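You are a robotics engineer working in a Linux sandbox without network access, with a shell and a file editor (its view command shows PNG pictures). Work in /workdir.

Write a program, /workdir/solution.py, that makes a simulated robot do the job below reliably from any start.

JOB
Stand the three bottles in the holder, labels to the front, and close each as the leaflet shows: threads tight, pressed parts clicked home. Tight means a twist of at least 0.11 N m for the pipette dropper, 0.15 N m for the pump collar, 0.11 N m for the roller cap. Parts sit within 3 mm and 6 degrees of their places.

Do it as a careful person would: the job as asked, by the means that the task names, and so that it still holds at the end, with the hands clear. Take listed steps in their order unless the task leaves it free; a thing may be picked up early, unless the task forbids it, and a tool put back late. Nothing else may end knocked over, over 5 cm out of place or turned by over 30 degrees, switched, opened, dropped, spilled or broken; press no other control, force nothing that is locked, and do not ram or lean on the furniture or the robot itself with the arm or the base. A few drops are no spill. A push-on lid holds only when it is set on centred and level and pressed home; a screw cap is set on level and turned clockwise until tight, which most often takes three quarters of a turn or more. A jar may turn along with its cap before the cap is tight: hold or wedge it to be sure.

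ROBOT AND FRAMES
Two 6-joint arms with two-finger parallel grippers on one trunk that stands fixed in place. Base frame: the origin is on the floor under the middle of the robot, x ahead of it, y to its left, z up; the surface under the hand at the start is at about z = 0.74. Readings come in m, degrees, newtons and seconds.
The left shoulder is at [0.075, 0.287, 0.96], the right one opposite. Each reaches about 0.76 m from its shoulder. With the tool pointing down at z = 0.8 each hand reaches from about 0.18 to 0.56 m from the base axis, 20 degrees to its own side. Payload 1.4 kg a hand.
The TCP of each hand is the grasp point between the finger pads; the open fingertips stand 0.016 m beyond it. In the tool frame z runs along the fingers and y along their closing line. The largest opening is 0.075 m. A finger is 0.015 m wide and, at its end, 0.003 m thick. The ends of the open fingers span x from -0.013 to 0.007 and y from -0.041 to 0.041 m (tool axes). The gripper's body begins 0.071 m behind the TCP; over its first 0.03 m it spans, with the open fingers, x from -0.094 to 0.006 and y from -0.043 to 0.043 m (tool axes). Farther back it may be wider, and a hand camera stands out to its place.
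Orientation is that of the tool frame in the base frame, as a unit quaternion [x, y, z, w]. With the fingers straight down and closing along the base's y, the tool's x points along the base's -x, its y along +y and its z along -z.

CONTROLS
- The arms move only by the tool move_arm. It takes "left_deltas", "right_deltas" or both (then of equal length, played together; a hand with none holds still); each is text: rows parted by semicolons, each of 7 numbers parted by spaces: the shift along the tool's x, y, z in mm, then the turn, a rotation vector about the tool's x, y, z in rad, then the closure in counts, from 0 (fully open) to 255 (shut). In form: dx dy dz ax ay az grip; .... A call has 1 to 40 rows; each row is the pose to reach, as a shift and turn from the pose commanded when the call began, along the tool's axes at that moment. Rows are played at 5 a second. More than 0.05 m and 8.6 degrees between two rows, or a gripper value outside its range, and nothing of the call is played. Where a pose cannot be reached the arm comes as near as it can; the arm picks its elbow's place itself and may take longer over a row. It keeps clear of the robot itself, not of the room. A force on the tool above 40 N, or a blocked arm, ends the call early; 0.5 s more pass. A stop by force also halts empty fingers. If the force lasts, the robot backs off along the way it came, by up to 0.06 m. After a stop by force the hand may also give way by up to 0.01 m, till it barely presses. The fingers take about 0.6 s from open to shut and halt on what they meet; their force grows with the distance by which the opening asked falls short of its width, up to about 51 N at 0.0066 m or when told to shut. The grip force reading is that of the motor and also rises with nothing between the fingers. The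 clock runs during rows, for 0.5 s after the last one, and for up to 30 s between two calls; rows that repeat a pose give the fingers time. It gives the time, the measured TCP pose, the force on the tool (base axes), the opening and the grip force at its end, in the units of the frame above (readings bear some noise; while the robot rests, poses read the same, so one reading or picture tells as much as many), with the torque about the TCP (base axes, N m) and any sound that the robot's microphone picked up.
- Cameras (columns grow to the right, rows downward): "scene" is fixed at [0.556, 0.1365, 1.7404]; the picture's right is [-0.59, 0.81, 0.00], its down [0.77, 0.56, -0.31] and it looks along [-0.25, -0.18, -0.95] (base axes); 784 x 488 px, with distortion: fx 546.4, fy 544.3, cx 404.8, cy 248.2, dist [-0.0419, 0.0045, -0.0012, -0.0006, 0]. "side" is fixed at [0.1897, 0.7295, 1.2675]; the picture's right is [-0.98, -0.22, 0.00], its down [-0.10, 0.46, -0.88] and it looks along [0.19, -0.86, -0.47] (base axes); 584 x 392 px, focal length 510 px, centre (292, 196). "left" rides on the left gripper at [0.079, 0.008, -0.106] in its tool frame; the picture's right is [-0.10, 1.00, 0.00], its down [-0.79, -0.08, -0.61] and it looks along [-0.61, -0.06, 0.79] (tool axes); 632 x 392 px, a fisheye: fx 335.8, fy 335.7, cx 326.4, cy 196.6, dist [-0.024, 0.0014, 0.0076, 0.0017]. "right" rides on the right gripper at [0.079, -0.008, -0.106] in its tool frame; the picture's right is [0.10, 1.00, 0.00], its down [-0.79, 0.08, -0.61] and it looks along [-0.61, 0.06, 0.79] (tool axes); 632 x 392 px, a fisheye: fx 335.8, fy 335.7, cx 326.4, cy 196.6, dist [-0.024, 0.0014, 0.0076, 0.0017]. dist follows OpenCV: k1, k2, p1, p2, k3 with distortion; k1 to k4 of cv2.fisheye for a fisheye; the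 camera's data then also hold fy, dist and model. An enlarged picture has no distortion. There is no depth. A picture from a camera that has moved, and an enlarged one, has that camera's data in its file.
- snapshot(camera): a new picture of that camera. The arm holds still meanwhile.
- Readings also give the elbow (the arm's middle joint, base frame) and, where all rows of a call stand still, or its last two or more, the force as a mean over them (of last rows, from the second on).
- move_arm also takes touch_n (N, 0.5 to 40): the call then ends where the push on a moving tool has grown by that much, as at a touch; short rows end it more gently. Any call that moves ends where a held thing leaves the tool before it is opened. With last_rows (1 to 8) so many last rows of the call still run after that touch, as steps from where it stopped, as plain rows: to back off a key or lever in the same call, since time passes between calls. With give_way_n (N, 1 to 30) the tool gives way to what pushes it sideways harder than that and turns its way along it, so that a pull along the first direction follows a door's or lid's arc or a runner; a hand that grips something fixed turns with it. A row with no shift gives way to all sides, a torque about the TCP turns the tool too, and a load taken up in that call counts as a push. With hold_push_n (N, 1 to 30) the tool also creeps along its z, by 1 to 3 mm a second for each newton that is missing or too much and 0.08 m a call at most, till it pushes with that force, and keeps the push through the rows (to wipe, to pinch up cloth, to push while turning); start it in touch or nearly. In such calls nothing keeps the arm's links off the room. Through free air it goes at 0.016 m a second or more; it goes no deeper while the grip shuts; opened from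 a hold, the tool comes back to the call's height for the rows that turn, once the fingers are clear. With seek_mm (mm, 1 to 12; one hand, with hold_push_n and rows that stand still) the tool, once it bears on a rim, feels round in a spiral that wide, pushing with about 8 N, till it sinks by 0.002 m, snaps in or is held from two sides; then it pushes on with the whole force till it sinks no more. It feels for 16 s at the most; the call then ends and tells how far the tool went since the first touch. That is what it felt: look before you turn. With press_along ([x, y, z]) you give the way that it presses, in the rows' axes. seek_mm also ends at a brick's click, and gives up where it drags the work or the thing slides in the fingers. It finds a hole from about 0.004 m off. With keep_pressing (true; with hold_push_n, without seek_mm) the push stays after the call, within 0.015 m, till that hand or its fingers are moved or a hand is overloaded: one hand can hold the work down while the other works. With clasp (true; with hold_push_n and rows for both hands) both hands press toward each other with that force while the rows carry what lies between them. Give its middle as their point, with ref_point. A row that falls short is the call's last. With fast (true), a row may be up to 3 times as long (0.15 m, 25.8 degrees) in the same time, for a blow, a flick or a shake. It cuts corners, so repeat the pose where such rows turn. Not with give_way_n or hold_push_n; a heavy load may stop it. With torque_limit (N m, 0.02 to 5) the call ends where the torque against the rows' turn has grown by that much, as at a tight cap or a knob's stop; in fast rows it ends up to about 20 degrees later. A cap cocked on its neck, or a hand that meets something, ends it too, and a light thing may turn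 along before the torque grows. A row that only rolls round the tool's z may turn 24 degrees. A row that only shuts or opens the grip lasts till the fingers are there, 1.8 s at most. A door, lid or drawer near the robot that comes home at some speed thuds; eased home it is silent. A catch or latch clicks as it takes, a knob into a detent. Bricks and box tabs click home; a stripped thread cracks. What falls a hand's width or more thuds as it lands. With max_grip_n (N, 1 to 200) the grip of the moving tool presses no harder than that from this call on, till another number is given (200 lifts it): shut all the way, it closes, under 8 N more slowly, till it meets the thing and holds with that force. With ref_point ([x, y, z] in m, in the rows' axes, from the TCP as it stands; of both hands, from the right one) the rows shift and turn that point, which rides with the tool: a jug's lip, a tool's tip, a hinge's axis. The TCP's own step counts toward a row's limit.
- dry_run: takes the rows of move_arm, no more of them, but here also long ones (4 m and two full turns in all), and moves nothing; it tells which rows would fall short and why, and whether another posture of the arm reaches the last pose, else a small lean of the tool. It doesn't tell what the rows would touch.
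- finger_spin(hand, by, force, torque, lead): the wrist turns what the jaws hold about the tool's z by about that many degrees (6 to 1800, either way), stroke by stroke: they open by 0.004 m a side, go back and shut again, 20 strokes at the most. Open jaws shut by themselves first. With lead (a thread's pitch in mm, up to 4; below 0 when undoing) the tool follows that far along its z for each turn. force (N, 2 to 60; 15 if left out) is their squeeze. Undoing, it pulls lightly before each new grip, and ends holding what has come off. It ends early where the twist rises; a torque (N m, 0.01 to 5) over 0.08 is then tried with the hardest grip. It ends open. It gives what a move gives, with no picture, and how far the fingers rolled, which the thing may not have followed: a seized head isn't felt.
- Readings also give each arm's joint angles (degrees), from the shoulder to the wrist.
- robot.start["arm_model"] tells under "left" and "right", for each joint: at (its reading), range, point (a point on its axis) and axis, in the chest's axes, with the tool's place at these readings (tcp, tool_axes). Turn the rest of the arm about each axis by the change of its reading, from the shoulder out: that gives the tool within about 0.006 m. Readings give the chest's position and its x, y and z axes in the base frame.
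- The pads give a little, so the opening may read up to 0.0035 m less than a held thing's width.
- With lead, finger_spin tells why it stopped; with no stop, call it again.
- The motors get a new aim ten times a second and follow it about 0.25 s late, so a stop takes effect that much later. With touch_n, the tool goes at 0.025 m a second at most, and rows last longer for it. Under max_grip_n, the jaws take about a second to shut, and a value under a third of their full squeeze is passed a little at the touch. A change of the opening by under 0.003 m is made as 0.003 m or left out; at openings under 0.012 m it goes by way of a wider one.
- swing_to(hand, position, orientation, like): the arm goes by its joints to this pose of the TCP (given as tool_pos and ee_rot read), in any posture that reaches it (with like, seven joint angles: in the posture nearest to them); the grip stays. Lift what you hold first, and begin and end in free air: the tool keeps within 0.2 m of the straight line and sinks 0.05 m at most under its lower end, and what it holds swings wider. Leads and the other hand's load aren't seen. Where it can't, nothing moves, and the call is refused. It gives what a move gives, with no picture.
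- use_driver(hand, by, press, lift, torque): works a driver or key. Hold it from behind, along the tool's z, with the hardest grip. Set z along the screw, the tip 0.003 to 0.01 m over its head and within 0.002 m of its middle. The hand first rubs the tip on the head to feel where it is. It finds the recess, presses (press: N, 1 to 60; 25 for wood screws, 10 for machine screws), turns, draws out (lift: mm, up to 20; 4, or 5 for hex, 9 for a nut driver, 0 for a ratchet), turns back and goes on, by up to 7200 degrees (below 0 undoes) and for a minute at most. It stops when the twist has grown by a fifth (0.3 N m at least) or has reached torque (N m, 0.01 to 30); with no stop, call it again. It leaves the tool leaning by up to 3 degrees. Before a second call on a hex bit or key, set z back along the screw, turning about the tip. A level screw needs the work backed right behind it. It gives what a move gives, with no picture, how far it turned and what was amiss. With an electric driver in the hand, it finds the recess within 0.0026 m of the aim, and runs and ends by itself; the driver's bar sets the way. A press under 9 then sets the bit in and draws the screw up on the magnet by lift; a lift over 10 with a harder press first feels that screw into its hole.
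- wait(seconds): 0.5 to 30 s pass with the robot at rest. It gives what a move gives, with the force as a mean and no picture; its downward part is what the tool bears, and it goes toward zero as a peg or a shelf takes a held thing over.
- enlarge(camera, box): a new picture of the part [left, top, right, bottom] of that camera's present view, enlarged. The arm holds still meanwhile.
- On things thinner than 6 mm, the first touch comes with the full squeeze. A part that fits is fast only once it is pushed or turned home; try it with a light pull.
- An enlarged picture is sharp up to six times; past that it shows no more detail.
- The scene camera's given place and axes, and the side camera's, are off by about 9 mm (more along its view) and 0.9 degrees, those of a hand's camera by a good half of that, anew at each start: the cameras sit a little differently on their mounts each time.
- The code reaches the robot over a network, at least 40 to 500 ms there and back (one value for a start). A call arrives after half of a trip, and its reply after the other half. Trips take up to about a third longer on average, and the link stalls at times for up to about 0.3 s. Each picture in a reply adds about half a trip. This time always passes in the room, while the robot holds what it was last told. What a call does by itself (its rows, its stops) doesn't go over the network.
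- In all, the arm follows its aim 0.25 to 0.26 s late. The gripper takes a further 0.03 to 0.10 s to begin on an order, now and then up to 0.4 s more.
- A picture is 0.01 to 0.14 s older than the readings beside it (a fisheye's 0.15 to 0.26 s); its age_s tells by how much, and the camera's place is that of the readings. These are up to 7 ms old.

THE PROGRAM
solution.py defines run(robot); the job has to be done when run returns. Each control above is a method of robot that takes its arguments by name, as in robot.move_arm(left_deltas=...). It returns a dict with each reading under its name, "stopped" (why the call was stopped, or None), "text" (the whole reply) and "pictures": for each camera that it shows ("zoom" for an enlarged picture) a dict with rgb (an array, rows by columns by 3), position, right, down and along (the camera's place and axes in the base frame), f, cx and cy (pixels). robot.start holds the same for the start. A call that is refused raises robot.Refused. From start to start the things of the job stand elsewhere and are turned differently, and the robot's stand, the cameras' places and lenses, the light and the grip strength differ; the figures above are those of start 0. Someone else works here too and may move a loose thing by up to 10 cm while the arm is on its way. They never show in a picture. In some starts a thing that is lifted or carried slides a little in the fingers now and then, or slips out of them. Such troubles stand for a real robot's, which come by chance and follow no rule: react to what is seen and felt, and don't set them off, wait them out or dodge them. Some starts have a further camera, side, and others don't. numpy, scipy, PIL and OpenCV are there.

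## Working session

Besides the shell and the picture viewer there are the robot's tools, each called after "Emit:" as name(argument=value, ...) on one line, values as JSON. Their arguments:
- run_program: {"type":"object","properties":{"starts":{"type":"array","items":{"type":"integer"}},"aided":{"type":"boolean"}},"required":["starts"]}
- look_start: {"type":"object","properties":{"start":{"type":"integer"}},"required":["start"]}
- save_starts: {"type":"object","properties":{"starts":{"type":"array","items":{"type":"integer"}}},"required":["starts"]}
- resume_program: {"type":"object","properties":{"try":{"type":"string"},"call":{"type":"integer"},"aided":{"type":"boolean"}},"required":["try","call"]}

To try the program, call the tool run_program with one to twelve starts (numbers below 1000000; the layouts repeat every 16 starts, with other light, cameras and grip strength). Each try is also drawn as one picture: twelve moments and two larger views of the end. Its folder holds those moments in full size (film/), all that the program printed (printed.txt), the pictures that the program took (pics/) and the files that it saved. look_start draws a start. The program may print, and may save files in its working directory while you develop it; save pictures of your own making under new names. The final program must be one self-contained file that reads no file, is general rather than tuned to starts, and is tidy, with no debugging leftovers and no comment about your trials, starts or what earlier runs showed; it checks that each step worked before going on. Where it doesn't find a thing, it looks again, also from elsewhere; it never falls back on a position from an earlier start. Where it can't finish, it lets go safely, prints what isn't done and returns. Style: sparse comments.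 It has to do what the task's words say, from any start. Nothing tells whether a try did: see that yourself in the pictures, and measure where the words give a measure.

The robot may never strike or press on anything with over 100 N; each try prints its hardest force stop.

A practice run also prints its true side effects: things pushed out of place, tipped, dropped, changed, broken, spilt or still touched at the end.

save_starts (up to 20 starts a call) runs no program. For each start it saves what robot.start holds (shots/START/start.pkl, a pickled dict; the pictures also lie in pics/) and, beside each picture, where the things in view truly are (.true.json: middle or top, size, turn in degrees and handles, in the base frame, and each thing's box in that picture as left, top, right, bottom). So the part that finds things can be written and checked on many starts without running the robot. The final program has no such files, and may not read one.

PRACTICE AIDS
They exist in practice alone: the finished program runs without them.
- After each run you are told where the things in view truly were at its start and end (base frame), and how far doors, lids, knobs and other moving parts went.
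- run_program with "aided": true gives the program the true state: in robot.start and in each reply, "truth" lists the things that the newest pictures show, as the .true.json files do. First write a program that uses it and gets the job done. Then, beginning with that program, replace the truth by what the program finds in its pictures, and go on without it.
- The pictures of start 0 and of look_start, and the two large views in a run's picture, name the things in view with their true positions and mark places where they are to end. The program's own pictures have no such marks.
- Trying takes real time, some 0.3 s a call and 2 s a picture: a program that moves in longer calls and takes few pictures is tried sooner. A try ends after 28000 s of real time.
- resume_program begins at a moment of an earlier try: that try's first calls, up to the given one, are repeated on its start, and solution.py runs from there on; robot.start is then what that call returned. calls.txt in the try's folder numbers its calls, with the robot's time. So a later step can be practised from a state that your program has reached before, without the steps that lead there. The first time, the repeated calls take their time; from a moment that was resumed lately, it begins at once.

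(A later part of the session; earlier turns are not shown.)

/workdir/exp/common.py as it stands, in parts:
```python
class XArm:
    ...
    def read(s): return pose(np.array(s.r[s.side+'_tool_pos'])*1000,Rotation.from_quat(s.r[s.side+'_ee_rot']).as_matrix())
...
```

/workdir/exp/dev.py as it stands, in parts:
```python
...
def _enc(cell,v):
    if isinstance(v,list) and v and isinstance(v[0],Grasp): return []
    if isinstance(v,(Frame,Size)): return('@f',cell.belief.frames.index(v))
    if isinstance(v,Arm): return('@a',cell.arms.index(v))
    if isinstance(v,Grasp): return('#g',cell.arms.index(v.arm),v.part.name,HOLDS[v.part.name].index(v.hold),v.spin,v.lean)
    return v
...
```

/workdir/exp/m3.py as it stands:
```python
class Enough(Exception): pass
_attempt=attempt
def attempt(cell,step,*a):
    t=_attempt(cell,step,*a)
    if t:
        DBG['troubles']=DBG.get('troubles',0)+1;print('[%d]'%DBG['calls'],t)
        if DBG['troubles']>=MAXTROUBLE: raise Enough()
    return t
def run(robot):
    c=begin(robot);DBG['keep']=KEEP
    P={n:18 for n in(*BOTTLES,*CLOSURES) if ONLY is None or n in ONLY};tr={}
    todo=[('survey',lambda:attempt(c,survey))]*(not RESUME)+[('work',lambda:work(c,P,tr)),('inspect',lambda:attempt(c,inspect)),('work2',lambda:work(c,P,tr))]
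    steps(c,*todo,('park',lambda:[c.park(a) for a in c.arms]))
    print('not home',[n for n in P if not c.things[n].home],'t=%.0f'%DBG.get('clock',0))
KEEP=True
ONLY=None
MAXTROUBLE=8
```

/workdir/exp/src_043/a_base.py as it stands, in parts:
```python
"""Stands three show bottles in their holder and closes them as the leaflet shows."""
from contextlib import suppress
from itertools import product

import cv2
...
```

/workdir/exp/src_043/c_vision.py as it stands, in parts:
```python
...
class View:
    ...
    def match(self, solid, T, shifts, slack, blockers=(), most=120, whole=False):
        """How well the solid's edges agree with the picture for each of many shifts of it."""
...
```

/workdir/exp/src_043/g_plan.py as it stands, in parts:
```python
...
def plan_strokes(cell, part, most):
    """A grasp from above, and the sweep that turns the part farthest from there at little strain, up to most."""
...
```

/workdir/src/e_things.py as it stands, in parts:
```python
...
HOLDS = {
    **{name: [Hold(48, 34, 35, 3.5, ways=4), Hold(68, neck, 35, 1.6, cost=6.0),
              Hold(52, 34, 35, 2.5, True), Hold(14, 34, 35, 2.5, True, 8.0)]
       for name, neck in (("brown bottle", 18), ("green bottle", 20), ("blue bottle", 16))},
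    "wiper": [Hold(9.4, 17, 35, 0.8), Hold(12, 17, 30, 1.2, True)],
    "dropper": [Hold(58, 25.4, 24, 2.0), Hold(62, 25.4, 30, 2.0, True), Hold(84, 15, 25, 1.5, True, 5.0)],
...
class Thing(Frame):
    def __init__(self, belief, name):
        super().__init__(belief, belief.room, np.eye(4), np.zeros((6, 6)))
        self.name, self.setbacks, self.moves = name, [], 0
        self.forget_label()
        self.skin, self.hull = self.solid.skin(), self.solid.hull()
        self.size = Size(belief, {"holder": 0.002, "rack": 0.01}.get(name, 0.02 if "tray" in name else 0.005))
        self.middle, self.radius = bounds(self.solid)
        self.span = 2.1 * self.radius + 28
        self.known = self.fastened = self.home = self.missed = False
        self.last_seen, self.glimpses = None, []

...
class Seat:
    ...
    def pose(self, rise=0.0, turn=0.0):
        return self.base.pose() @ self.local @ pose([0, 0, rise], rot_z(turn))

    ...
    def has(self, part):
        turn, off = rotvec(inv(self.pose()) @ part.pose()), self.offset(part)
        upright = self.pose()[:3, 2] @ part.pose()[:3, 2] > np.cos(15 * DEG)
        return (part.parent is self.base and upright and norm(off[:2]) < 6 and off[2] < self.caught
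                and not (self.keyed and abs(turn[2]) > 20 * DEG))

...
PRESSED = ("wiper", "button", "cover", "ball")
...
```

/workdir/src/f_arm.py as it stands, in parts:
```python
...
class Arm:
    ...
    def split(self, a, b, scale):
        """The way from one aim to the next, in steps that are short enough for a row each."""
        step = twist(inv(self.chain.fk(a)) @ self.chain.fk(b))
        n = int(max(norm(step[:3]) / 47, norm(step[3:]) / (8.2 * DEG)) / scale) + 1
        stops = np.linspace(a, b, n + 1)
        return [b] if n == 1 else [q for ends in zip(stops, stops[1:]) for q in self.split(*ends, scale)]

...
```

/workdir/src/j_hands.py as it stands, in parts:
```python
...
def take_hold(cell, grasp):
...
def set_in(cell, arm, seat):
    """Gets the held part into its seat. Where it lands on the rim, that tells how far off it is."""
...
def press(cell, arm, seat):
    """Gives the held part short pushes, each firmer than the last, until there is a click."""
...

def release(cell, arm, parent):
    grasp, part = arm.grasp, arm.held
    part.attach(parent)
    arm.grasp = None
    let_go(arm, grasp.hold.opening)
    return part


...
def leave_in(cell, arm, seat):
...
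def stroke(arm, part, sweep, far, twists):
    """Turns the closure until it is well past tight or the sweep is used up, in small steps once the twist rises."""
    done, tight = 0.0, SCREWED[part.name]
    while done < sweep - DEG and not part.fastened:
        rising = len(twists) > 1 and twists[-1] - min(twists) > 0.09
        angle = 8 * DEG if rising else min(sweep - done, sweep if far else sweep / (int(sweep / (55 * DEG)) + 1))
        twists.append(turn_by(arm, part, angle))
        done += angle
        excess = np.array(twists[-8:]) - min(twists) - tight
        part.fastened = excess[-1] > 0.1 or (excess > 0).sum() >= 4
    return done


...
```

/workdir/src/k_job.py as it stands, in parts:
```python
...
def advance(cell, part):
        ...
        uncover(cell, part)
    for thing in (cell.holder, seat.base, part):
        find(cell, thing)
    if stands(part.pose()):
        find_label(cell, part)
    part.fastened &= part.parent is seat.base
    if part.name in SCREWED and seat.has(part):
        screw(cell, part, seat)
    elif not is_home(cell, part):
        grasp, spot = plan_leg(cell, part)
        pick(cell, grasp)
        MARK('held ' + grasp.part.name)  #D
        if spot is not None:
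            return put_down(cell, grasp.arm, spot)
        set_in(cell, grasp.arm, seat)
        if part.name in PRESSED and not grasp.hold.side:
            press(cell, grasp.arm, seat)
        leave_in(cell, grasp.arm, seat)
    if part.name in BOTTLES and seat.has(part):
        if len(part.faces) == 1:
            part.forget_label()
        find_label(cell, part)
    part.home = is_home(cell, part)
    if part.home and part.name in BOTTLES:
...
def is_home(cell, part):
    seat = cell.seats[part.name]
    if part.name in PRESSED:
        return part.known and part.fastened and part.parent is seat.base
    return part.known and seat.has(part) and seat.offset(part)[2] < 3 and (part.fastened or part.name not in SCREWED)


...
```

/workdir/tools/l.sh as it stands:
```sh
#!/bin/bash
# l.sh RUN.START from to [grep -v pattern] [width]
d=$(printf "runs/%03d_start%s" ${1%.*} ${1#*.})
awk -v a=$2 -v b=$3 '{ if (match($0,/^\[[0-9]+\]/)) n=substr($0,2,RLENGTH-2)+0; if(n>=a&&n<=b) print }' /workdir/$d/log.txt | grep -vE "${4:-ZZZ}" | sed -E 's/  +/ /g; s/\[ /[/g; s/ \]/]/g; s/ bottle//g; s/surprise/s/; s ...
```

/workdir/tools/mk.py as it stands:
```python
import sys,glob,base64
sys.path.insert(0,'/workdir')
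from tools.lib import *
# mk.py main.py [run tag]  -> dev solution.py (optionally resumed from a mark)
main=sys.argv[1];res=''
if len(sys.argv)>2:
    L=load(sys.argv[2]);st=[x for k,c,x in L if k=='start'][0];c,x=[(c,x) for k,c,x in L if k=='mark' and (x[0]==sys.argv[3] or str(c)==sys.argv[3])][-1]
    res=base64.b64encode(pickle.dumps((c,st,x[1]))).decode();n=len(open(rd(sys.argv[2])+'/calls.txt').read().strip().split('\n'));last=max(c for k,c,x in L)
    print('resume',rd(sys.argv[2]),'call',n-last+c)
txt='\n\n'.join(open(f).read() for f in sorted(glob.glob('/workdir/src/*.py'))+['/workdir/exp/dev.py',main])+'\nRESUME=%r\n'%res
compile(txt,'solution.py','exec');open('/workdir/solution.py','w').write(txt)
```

```bash
cd /workdir && sed -n 60,262p src/g_plan.py
```

```text
        tips, body = corners[:4, :, 2].min() - TABLE, corners[4:, :, 2].min() - TABLE
        return min(gaps.min(initial=20), tips + 2, body - 9, self.leaflet_gap(corners.reshape(-1, 3))), body


class Grasp:
    """An arm's hold on a part, with the hand's spin about the upright, its lean and its bank."""

    def __init__(self, arm, part, hold, spin, lean, bank=0.0):
        self.arm, self.part, self.hold, self.spin, self.lean, self.bank = arm, part, hold, spin, lean, bank

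    def tool(self, turn=0.0):
        return self.hold.tool(self.part.pose(), self.spin + turn, self.lean, self.bank)

    def pad(self):
        return self.hold.pad(self.part.pose())

    def width(self):
        """A square bottle is wider when it is taken with a bank."""
        return self.hold.width + 22 * abs(self.bank) * (self.part.name in BOTTLES)


def trunk_gap(T):
    """How far the gripper's housing stays from the stand that carries the shoulders."""
    x, y, z = hand_corners(T, 0)[len(FINGER_BOXES):].reshape(-1, 3).T
    return np.sqrt((x - 44) ** 2 + np.maximum(np.abs(y) - 403, 0) ** 2 + np.maximum(z - 815, 0) ** 2).min() - 130


def strain(arm, T):
    """What it costs the arm to take a pose; without end if it can't."""
    q = arm.solve(T)
    room = -1 if q is None else arm.chain.room(q) / DEG
    gap = trunk_gap(T) if room >= 0.5 and T[0, 3] < 420 else np.inf
    if room < 0.5 or gap < 0:
        return np.inf
    near_end = 0.1 * max(0, 13 - room) + 6 * max(0, 3.5 - room) + 0.01 * max(0, 25 - gap) ** 2
    stretch = np.interp(q[2] / DEG, [-62, -44, -30], [3.5, 0.5, 0])
    return near_end + stretch + 0.25 * q[5] ** 2 + 0.3 * q[4] ** 2


def posture_cost(arm, room, T, opening, lift):
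    cost = strain(arm, T)
    if np.isfinite(cost):
        cost = max(cost, strain(arm, raised(T, lift)))
    if np.isfinite(cost):
        gap, body = room.clearance(T, opening)
        cost += np.inf if gap < -3 else 0.06 * max(0, 9 - gap) ** 2 + 8 * max(0, 1.5 - gap)
        cost += 0.0008 * max(0, 60 - body) ** 2
    return cost


def lean_cost(lean):
    return ((lean - 12 * DEG) / (17 * DEG)) ** 2


def spin_costs(arm, room, T, hold, lean, lift, spins=SPINS):
    return np.array([posture_cost(arm, room, hold.tool(T, spin, lean), hold.opening, lift) for spin in spins])


def seating_costs(arm, room, seat, hold, in_hand, turns):
    """What it costs to bring a part to its seat at each turn about its axis, and at what height it is let go.
    Held from the side, it may go in part way only."""
    highest = max(seat.rest, seat.entry - np.clip(0.6 * seat.entry, 4, 26))
    rises = np.linspace(seat.rest, highest, 2 + int((highest - seat.rest) / 15)) if hold.side else np.zeros(1)
    costs = np.array([[posture_cost(arm, room, seat.pose(rise, turn) @ inv(in_hand), hold.opening, seat.clear + 22 - rise)
                       + 0.08 * rise for turn in turns] for rise in rises])
    eye = apply(inv(in_hand), arm.mount[:3, 3]) - hold.height * UP
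    flat_view = np.clip(1.2 * (19 - np.arcsin(abs(unit(eye)[2])) / DEG), 0, 8) * (seat.play < 0.7 and not seat.keyed)
    return costs.min(0) + flat_view, rises[costs.argmin(0)]


def seat_turns(seat, hold):
    return SPINS if not seat.keyed else SPINS[::9] if hold.side else SPINS[:1]


def lift_for(part):
    return 14 + (max(0, part.parent.top() - part.bottom()) if isinstance(part.parent, Thing) else 0)


def rested(part, hold, spot, turn=0.0):
    """The part's pose when it is put down level, the way up that it is held, with its hold over the spot."""
    heading = bearing(part.pose()[:3, 2 if hold.side else 0]) + turn
    T = pose(R=rot_z(heading) @ rot([0, hold.side * np.pi / 2, 0]))
    return shifted(T, spot - [*hold.pad(T)[:2], apply(T, part.hull)[:, 2].min()])


def tipped(T, grasp):
    """A lying pose, tipped by as much as the grasp's lean is too great for the table."""
    excess = max(0, grasp.lean - FLATTEST) * grasp.hold.side
    return T @ turned(np.eye(4), [0, excess * np.cos(grasp.spin), 0], grasp.hold.height * UP)


def free_turns(room, part, hold, spot):
    return np.array([room.tree.query(apply(rested(part, hold, spot, a), part.skin[::5]))[0].min() > 9 for a in SPINS])


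def taking_cost(room, grasp):
    """What it costs to take a part so. A lying part is taken with a bank where that is much easier."""
    arm, hold, part = grasp.arm, grasp.hold, grasp.part
    options = []
    for bank in BANKS if hold.side else BANKS[:1]:
        grasp.bank = bank
        openings = grasp.width() + np.array([13, 1][:1 + hold.side])
        cost = max(posture_cost(arm, room, grasp.tool(), opening, lift_for(part)) for opening in openings) + 16 * abs(bank)
        options.append((cost + 5 * (np.isfinite(cost) and room.blinds(arm, grasp.tool())), bank))
    cost, grasp.bank = min(options)
    failed = [g for g in part.setbacks if g.hold is hold]
    return cost + sum(10 * hold.side + 2.5 * (g.arm is arm and abs(g.lean - grasp.lean) < 0.1) for g in failed)


def standing_costs(arm, room, hold, in_hand, spots):
    """The least cost of standing a bottle on its foot from a side hold, and its pose there. It may be let go
    a little short of upright, and rocks the rest of the way."""
    best = np.inf, None
    spots = [spot for spot in spots if np.linalg.norm((room.points - spot)[:, :2], axis=1).min() > 30]
    for tilt in (0, 9 * DEG) if in_hand[2, 2] < -0.3 else ():
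        leaning = pose(14 * tilt * UP, rot(tilt * unit(np.cross(UP, in_hand[2, :3]))))
        for T in (pose(spot, rot_z(turn)) @ leaning for spot in spots for turn in SPINS):
            tool = T @ inv(in_hand)
            cost = posture_cost(arm, room, tool, hold.opening, 25) + 9 * tilt
            if cost < best[0]:
                cost += np.clip(-room.within(apply(tool, [0, 0, -130])) / 15, 0, 6)
                best = min(best, (cost, T), key=lambda option: option[0])
    return best


def plan_carry(cell, part, without=(), aside=False):
    """The cost, the grasp to take a part with, and where to put it down if it doesn't go straight to its seat."""
    room, seat, spots = cell.room(part, *without), cell.seats[part.name], cell.spots(part, not aside)
    T = part.pose() if stands(part.pose()) else unrolled(part.pose())
    ways = [(arm, hold, lean) for arm in cell.arms for hold in part.holds() for lean in LEANS if hold.side or lean > -0.2]
    here, there = np.full((2, len(ways), len(SPINS)), np.inf)
    fallen, grasps, stood = part.name in BOTTLES and not stands(T), {}, {}
    for i, (arm, hold, lean) in enumerate(ways):
        for s in np.arange(len(SPINS))[hold.spins]:
            grasps[i, s] = Grasp(arm, part, hold, SPINS[s], lean)
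            here[i, s] = taking_cost(room, grasps[i, s])
            in_hand = inv(hold.tool(T, SPINS[s], lean)) @ T
            if fallen:
                there[i, s], stood[i, s] = standing_costs(arm, room, hold, in_hand, spots[not aside:])
            elif not (seat.base.home or seat.base is cell.holder):
                there[i, s] = 0
            elif s == 0 or hold.side or seat.keyed:
                there[i, s] = seating_costs(arm, room, seat, hold, in_hand, seat_turns(seat, hold))[0].min()
            else:
                there[i, s] = there[i, 0]
        for costs in (here, there):
            costs[i] += (hold.cost + lean_cost(lean) * (0.3 if hold.side else 1)) / 2
    direct = here + there + (np.inf if aside and not fallen else 0)
    best = direct.min(), direct.argmin(), None
    dbg('PLAN direct', part.name, best[0], 'here', here.min(), 'there', there.min())  #D
    relay = best[0] > 4 + here.min() + there.min() and (part.name != "pump" or not stands(T))
    there[[hold.side and lean > FLATTEST for _, hold, lean in ways]] = np.inf
    for spot in spots if relay else ():
        free = {hold: free_turns(room, part, hold, spot) for hold in part.holds()}
        middle = np.full(here.shape, np.inf)
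        for i, (arm, hold, lean) in enumerate(ways):
            if free[hold].any() and np.isfinite(min(here[i].min(), there[i].min())):
                down = min(lean, FLATTEST) if hold.side else lean
                middle[i] = spin_costs(arm, room, rested(part, hold, spot), hold, down, 14) + lean_cost(lean) / 2
        allowed = np.array([np.where(free[hold], 0, np.inf) for _, hold, _ in ways])
        for k in range(len(SPINS)):
            first, second = (ends + np.roll(middle, -k, 1) for ends in (here + allowed[:, k, None], there))
            cost = first.min() + second.min() + 4 + 3 * (not cell.in_tray(spot)) + 1.5 * part.moves
            if cost < best[0]:
                best = cost, first.argmin(), (spot, SPINS[k])
    cost, (way, s), via = best[0], divmod(best[1], len(SPINS)), best[2]
    arm, hold, lean = ways[way]  #D
    dbg('PLAN', part.name, cost, arm.side, 'h', hold.height, 'lean', round(lean / DEG), 'spin', round(SPINS[s] / DEG), 'bank', round(grasps[way, s].bank / DEG), 'via', via and (via[0], round(via[1] / DEG)))  #D
    grasp = grasps[way, s]
    return cost, grasp, tipped(rested(part, grasp.hold, *via), grasp) if via else stood.get((way, s))


def plan_leg(cell, part):
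    """The next carry on a part's way to its seat. That may be to set aside a neighbour that is in the way."""
    cost, *leg = plan_carry(cell, part)
    mine = cKDTree(part.points())
    for other in cell.things.values():
        gap = mine.query(other.points())[0].min() if other.loose() and other is not part else np.inf
        leans_on = gap < 3.5 and not stands(other.pose()) and other.centre()[2] > part.centre()[2]
        if leans_on or (gap < 20 and cost > 14 and plan_carry(cell, part, [other])[0] < cost - 10):
            price, *aside = plan_carry(cell, other, aside=True)
            if price < cost + 25 * leans_on:
                return aside
    if not np.isfinite(cost):
        raise Stuck("no arm can take the %s to its place" % part.name)
    return leg


def plan_strokes(cell, part, most):
    """A grasp from above, and the sweep that turns the part farthest from there at little strain, up to most."""
    room, hold, best = cell.room(part), HOLDS[part.name][0], (np.inf,)
    for arm in cell.arms:
        for lean in LEANS[LEANS >= 0]:
            costs = np.full(len(SPINS), np.inf)
            costs[hold.spins] = spin_costs(arm, room, part.pose(), hold, lean, 30, SPINS[hold.spins])
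            for n in range(4, 1 + round(most / SPINS[1])) if most else [0]:
                cost = np.max([np.roll(costs, k) for k in range(n + 1)], 0) + lean_cost(lean) + 40 / (n + 1)
                if cost.min() < best[0]:
                    best = cost.min(), Grasp(arm, part, hold, SPINS[cost.argmin()], lean), n * SPINS[1]
    if len(best) == 1:
        raise Failed("no arm can fasten the %s" % part.name)
    dbg('STROKES', part.name, best[0], best[1].arm.side, np.array([best[1].lean, best[1].spin, best[2]]) / DEG)  #D
    return best[1:]
```

```bash
cd /workdir && sed -n 1,30p src/a_base.py && python3 - <<'E'
import sys
sys.path.insert(0,'/workdir')
from tools.ed import *
f='src/j_hands.py'
sub(f,'''        rising = len(twists) > 1 and twists[-1] - min(twists) > 0.09
''','''        rising = max(twists[1:][-4:], default=-1) - min(twists) > 0.09
''')
sub(f,'''def release(cell, arm, parent):''','''def press_in_place(cell, part, seat):
    """Presses a part that sits loose in its seat, held so high that the fingertips stay off what is under it."""
    grasp = plan_strokes(cell, part, 0)[0]
    grasp.hold = copy(grasp.hold)
    grasp.hold.height += 1.2
    take_hold(cell, grasp)
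    cell.clicked = False
    press(cell, grasp.arm, seat)
    leave_in(cell, grasp.arm, seat)


def release(cell, arm, parent):''')
f='src/k_job.py'
sub(f,'''    elif not is_home(cell, part):
        grasp, spot''','''    elif part.name in PRESSED and seat.has(part) and part.just_set and not part.fastened:
        part.just_set = False
        press_in_place(cell, part, seat)
    elif not is_home(cell, part):
        grasp, spot''')
sub(f,'''        set_in(cell, grasp.arm, seat)
        if part.name in PRESSED''','''        part.just_set = True
        set_in(cell, grasp.arm, seat)
        if part.name in PRESSED''')
sub('src/e_things.py','self.known = self.fastened = self.home = self.missed = False','self.known = self.just_set = self.fastened = self.home = self.missed = False')
sub('src/a_base.py','from contextlib import suppress\n','from contextlib import suppress\nfrom copy import copy\n')
f='exp/dev.py'
sub(f,"HOLDS[v.part.name].index(v.hold),v.spin","(HOLDS[v.part.name]+[v.hold]).index(v.hold)%len(HOLDS[v.part.name]),v.spin")
E
cat > exp/r140.py <<'E'
exec(open('/workdir/exp/m3.py').read()) if 0 else None
E
cat exp/m3.py | sed 's/c=begin(robot);/c=begin(robot);[setattr(t,"just_set",True) for t in c.things.values()];/; s/^ONLY=None/ONLY=("ball",)/' > exp/r140.py; python3 tools/mk.py exp/r140.py 50.140 504
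```

```text
"""Stands three show bottles in their holder and closes them as the leaflet shows."""
from contextlib import suppress
from itertools import product

import cv2
import numpy as np
from scipy import ndimage
from scipy.linalg import block_diag
from scipy.spatial import cKDTree
from scipy.spatial.transform import Rotation
import pickle, time, os  #D

# Lengths are in millimetres and angles in radians; poses are 4x4 matrices.
DEG = np.pi / 180
UP = np.array([0.0, 0.0, 1.0])
TABLE = 740.0
FINGERS_DOWN = np.diag([-1.0, 1.0, -1.0])

DBG = dict(text=[], pics=[], reads=[], calls=0, npic=0, draw=[])  #D
def dbg(*a):  #D
    np.set_printoptions(precision=2, suppress=True, linewidth=200)  #D
    with open('log.txt', 'a') as f: print('[%d]' % DBG['calls'], *[('%.3f' % x if isinstance(x, (float, np.floating)) else x) for x in a], file=f)  #D
def dump(kind, x):  #D
    with open('log.pkl', 'ab') as f: pickle.dump((kind, DBG['calls'], x), f)  #D


class Failed(Exception):
    """A step didn't work."""


resume /workdir/runs/050_start140 call 504
```

Emit:
resume_program(try="runs/050_start140", call=504, aided=true)

```text
start 140: the program ran to its end; ended at 1025 s after 25 calls; force stops 0; side effects: none; picture: runs/051_start140/film.png
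truly, at the start (base frame, m): capping holder middle [0.499, 0.06, 0.758], turned -11.0 degrees; dropper show bottle middle [0.604, 0.236, 0.781], turned -88.0 degrees; spray show bottle middle [0.53, 0.317, 0.781], turned -88.0 degrees; roller show bottle middle [0.605, 0.32, 0.781], turned -88.0 degrees; spray pump middle [0.582, -0.255, 0.789], turned -100.0 degrees; neck wiper middle [0.531, -0.158, 0.75], turned -100.0 degrees; pipette dropper middle [0.524, -0.269, 0.761], turned 15.0 degrees; pump collar middle [0.513, -0.257, 0.751], turned -100.0 degrees; spray button middle [0.45, -0.195, 0.751], turned -100.0 degrees; spray cover middle [0.463, 0.314, 0.767], turned -88.0 degrees; roller ball middle [0.522, -0.208, 0.755], turned -100.0 degrees; roller cap middle [0.489, 0.231, 0.759], turned -88.0 degrees; closure tray middle [0.517, -0.207, 0.774], turned -100.0 degrees; show bottle tray middle [0.537, 0.275, 0.745], turned -88.0 degrees
truly, at the end (base frame, m): capping holder middle [0.499, 0.06, 0.758], turned -11.0 degrees; dropper show bottle middle [0.437, 0.076, 0.791], turned -14.0 degrees; spray show bottle middle [0.499, 0.064, 0.791], turned -11.0 degrees; roller show bottle middle [0.562, 0.051, 0.791], turned -11.0 degrees; spray pump middle [0.499, 0.065, 0.809], turned -79.0 degrees; neck wiper middle [0.437, 0.076, 0.827], turned -55.0 degrees; pipette dropper middle [0.437, 0.076, 0.815], turned -179.0 degrees; pump collar middle [0.499, 0.064, 0.827], turned -75.0 degrees; spray button middle [0.499, 0.065, 0.85], turned -73.0 degrees; spray cover middle [0.499, 0.064, 0.84], turned -122.0 degrees; roller ball middle [0.562, 0.051, 0.831], turned -103.0 degrees; roller cap middle [0.489, 0.231, 0.759], turned -88.0 degrees
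not home [] t=1025
```

```bash
cd /workdir; bash tools/l.sh 51.140 0 30 ' pic |settle|guesses|label' 185 | cut -c1-185| head -50
```

```text
[0] ===== work t=0 real 0
[0] ===== ball t=0 real 0
[0] STROKES ball 42.029 left [28. 340. 0.]
[4] fit blue sup 0.62 weak 0.43 n 165 s 1.5 [1.9 2.49 0.34 0.07 -0.37 0.97]
[4] fit ball sup 0.66 weak 0.56 n 277 s 2.2 [-0.81 -0.44 0.32 0.26 0.32 -0.07]
[4] hover [-2.3 -6.11 7.71] opening 40.000 play 12.500
[4] close in [16.98 7.2 30.07] 34.611 seen
[7] fit ball sup 0.64 weak 0.44 n 330 s 1.2 [0.1 0.17 0.3 0.33 -0.21 -0.17]
[7] close in [-3.19 -0.05 -2.45] -3.657 seen
[8] close in [-0.98 0.36 -0.96] -1.308 
[9] close in [0.59 0.39 -0.04] 0.245 
[10] fit ball sup 0.66 weak 0.52 n 341 s 0.9 [0.02 -0.84 0.15 -0.02 -0.02 -0.12]
[10] close in [0.27 -0.39 -0.05] 0.083 seen
[11] gripped 13.600 from 41.200 rows 7 force 34.700
[13] TEXT ['heard: snap']
[13] press 18 [-2.1 0.9 6.1] [-0.67 0.2 -1.4] True
[17] fit blue sup 0.63 weak 0.46 n 167 s 1.8 [1.65 0.67 0.12 0.01 -0.27 0.67]
[17] fit ball sup 0.67 weak 0.57 n 324 s 1.8 [-1.97 -0.44 0.42 -0.08 0.38 -0.02]
[17] left ball [-1.28 0.01 66.96] [-0.39 0.31 8.67] <ball [562 51 820 842] y-103 t0>
[17] ===== inspect t=1014 real 37
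[19] fit holder sup 0.67 weak 0.48 n 455 s 1.7 [-3.93 -2.11 -1.6 -0.22 0.5 -0.32]
[20] fit brown SLIP sup 0.53 weak 0.19 n 224 s 2.1 [5.64 -1.81 -1.76 0.11 0.03 0.99]
[20] fit dropper sup 0.54 weak 0.41 n 147 s 0.6 [0.17 -0.1 -0.43 0.05 0.04 0.07]
[21] STILL MOVING [-1.71 0.79 1.88]
[23] fit green SLIP sup 0.69 weak 0.52 n 266 s 1.2 [-1.8 0.47 2.12 -0.2 -0.01 1.12]
[23] fit cover SLIP sup 0.72 weak 0.57 n 191 s 3.9 [-1.02 0.33 -1.01 0.07 0.31 0.03]
[24] fit blue sup 0.62 weak 0.38 n 354 s 2.4 [-0. -1.79 -0.19 0.11 0.1 -0.44]
[24] fit ball sup 0.68 weak 0.55 n 212 s 0.4 [0.05 -0.05 -0.06 -0.05 0.01 0.02]
[24] ===== work2 t=1019 real 46
[24] ===== park t=1019 real 46
[25] ===== end t=1025 real 50
```

```bash
cd /workdir
python3 tools/mk.py exp/m3.py && cat > tools/sum.py <<'E'
import sys,glob,re
for d in sorted(glob.glob('/workdir/runs/%03d_start*'%int(sys.argv[1]))):
    L=open(d+'/log.txt').read().split('\n');cur=None;o=[];marks=[]
    for l in L:
        m=re.match(r'\[(\d+)\] ===== (.*?) t=(\d+)',l)
        if m:
            if not m[2].startswith(('held','over')): marks.append((m[2],int(m[1]),int(m[3])))
            cur=m[2]
        m=re.match(r'\[(\d+)\] TROUBLE (.*)',l)
        if m: o.append('[%s %s] %s'%(m[1],cur,re.sub(r'the (left|right) arm was stopped: stopped in row \d+ | the commanded pose.*','',m[2])[:60]))
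    slow=['%s@%d:%ds'%(a[0],a[1],b[2]-a[2]) for a,b in zip(marks,marks[1:]) if b[2]-a[2]>170]
    print(d.split('start')[1],'t',marks[-1][2],'steps',len(marks)-6,slow,*o)
E
python3 tools/sum.py 50
```

```text
117 t 904 steps 15 []
118 t 900 steps 16 []
119 t 912 steps 15 []
121 t 930 steps 15 []
122 t 905 steps 16 [] [314 collar] (right hand): the held thing left the tool;
128 t 838 steps 15 []
129 t 1685 steps 21 [] [130 held blue bottle] (left hand): the held thing left the tool; [158 held blue bottle] (right hand): the held thing left the tool; [539 over cover] the cover doesn't go in [584 held cover] (right hand): the held thing left the tool;
130 t 997 steps 14 []
131 t 883 steps 14 []
132 t 1219 steps 18 []
139 t 1137 steps 18 [] [434 collar] (right hand): the held thing left the tool; [449 collar] (right hand): the held thing left the tool;
140 t 1532 steps 23 [] [353 collar] (left hand): the held thing left the tool; [371 collar] (left hand): the held thing left the tool; [516 ball] the ball isn't where it should be [543 held ball] the blue bottle isn't where it was
```

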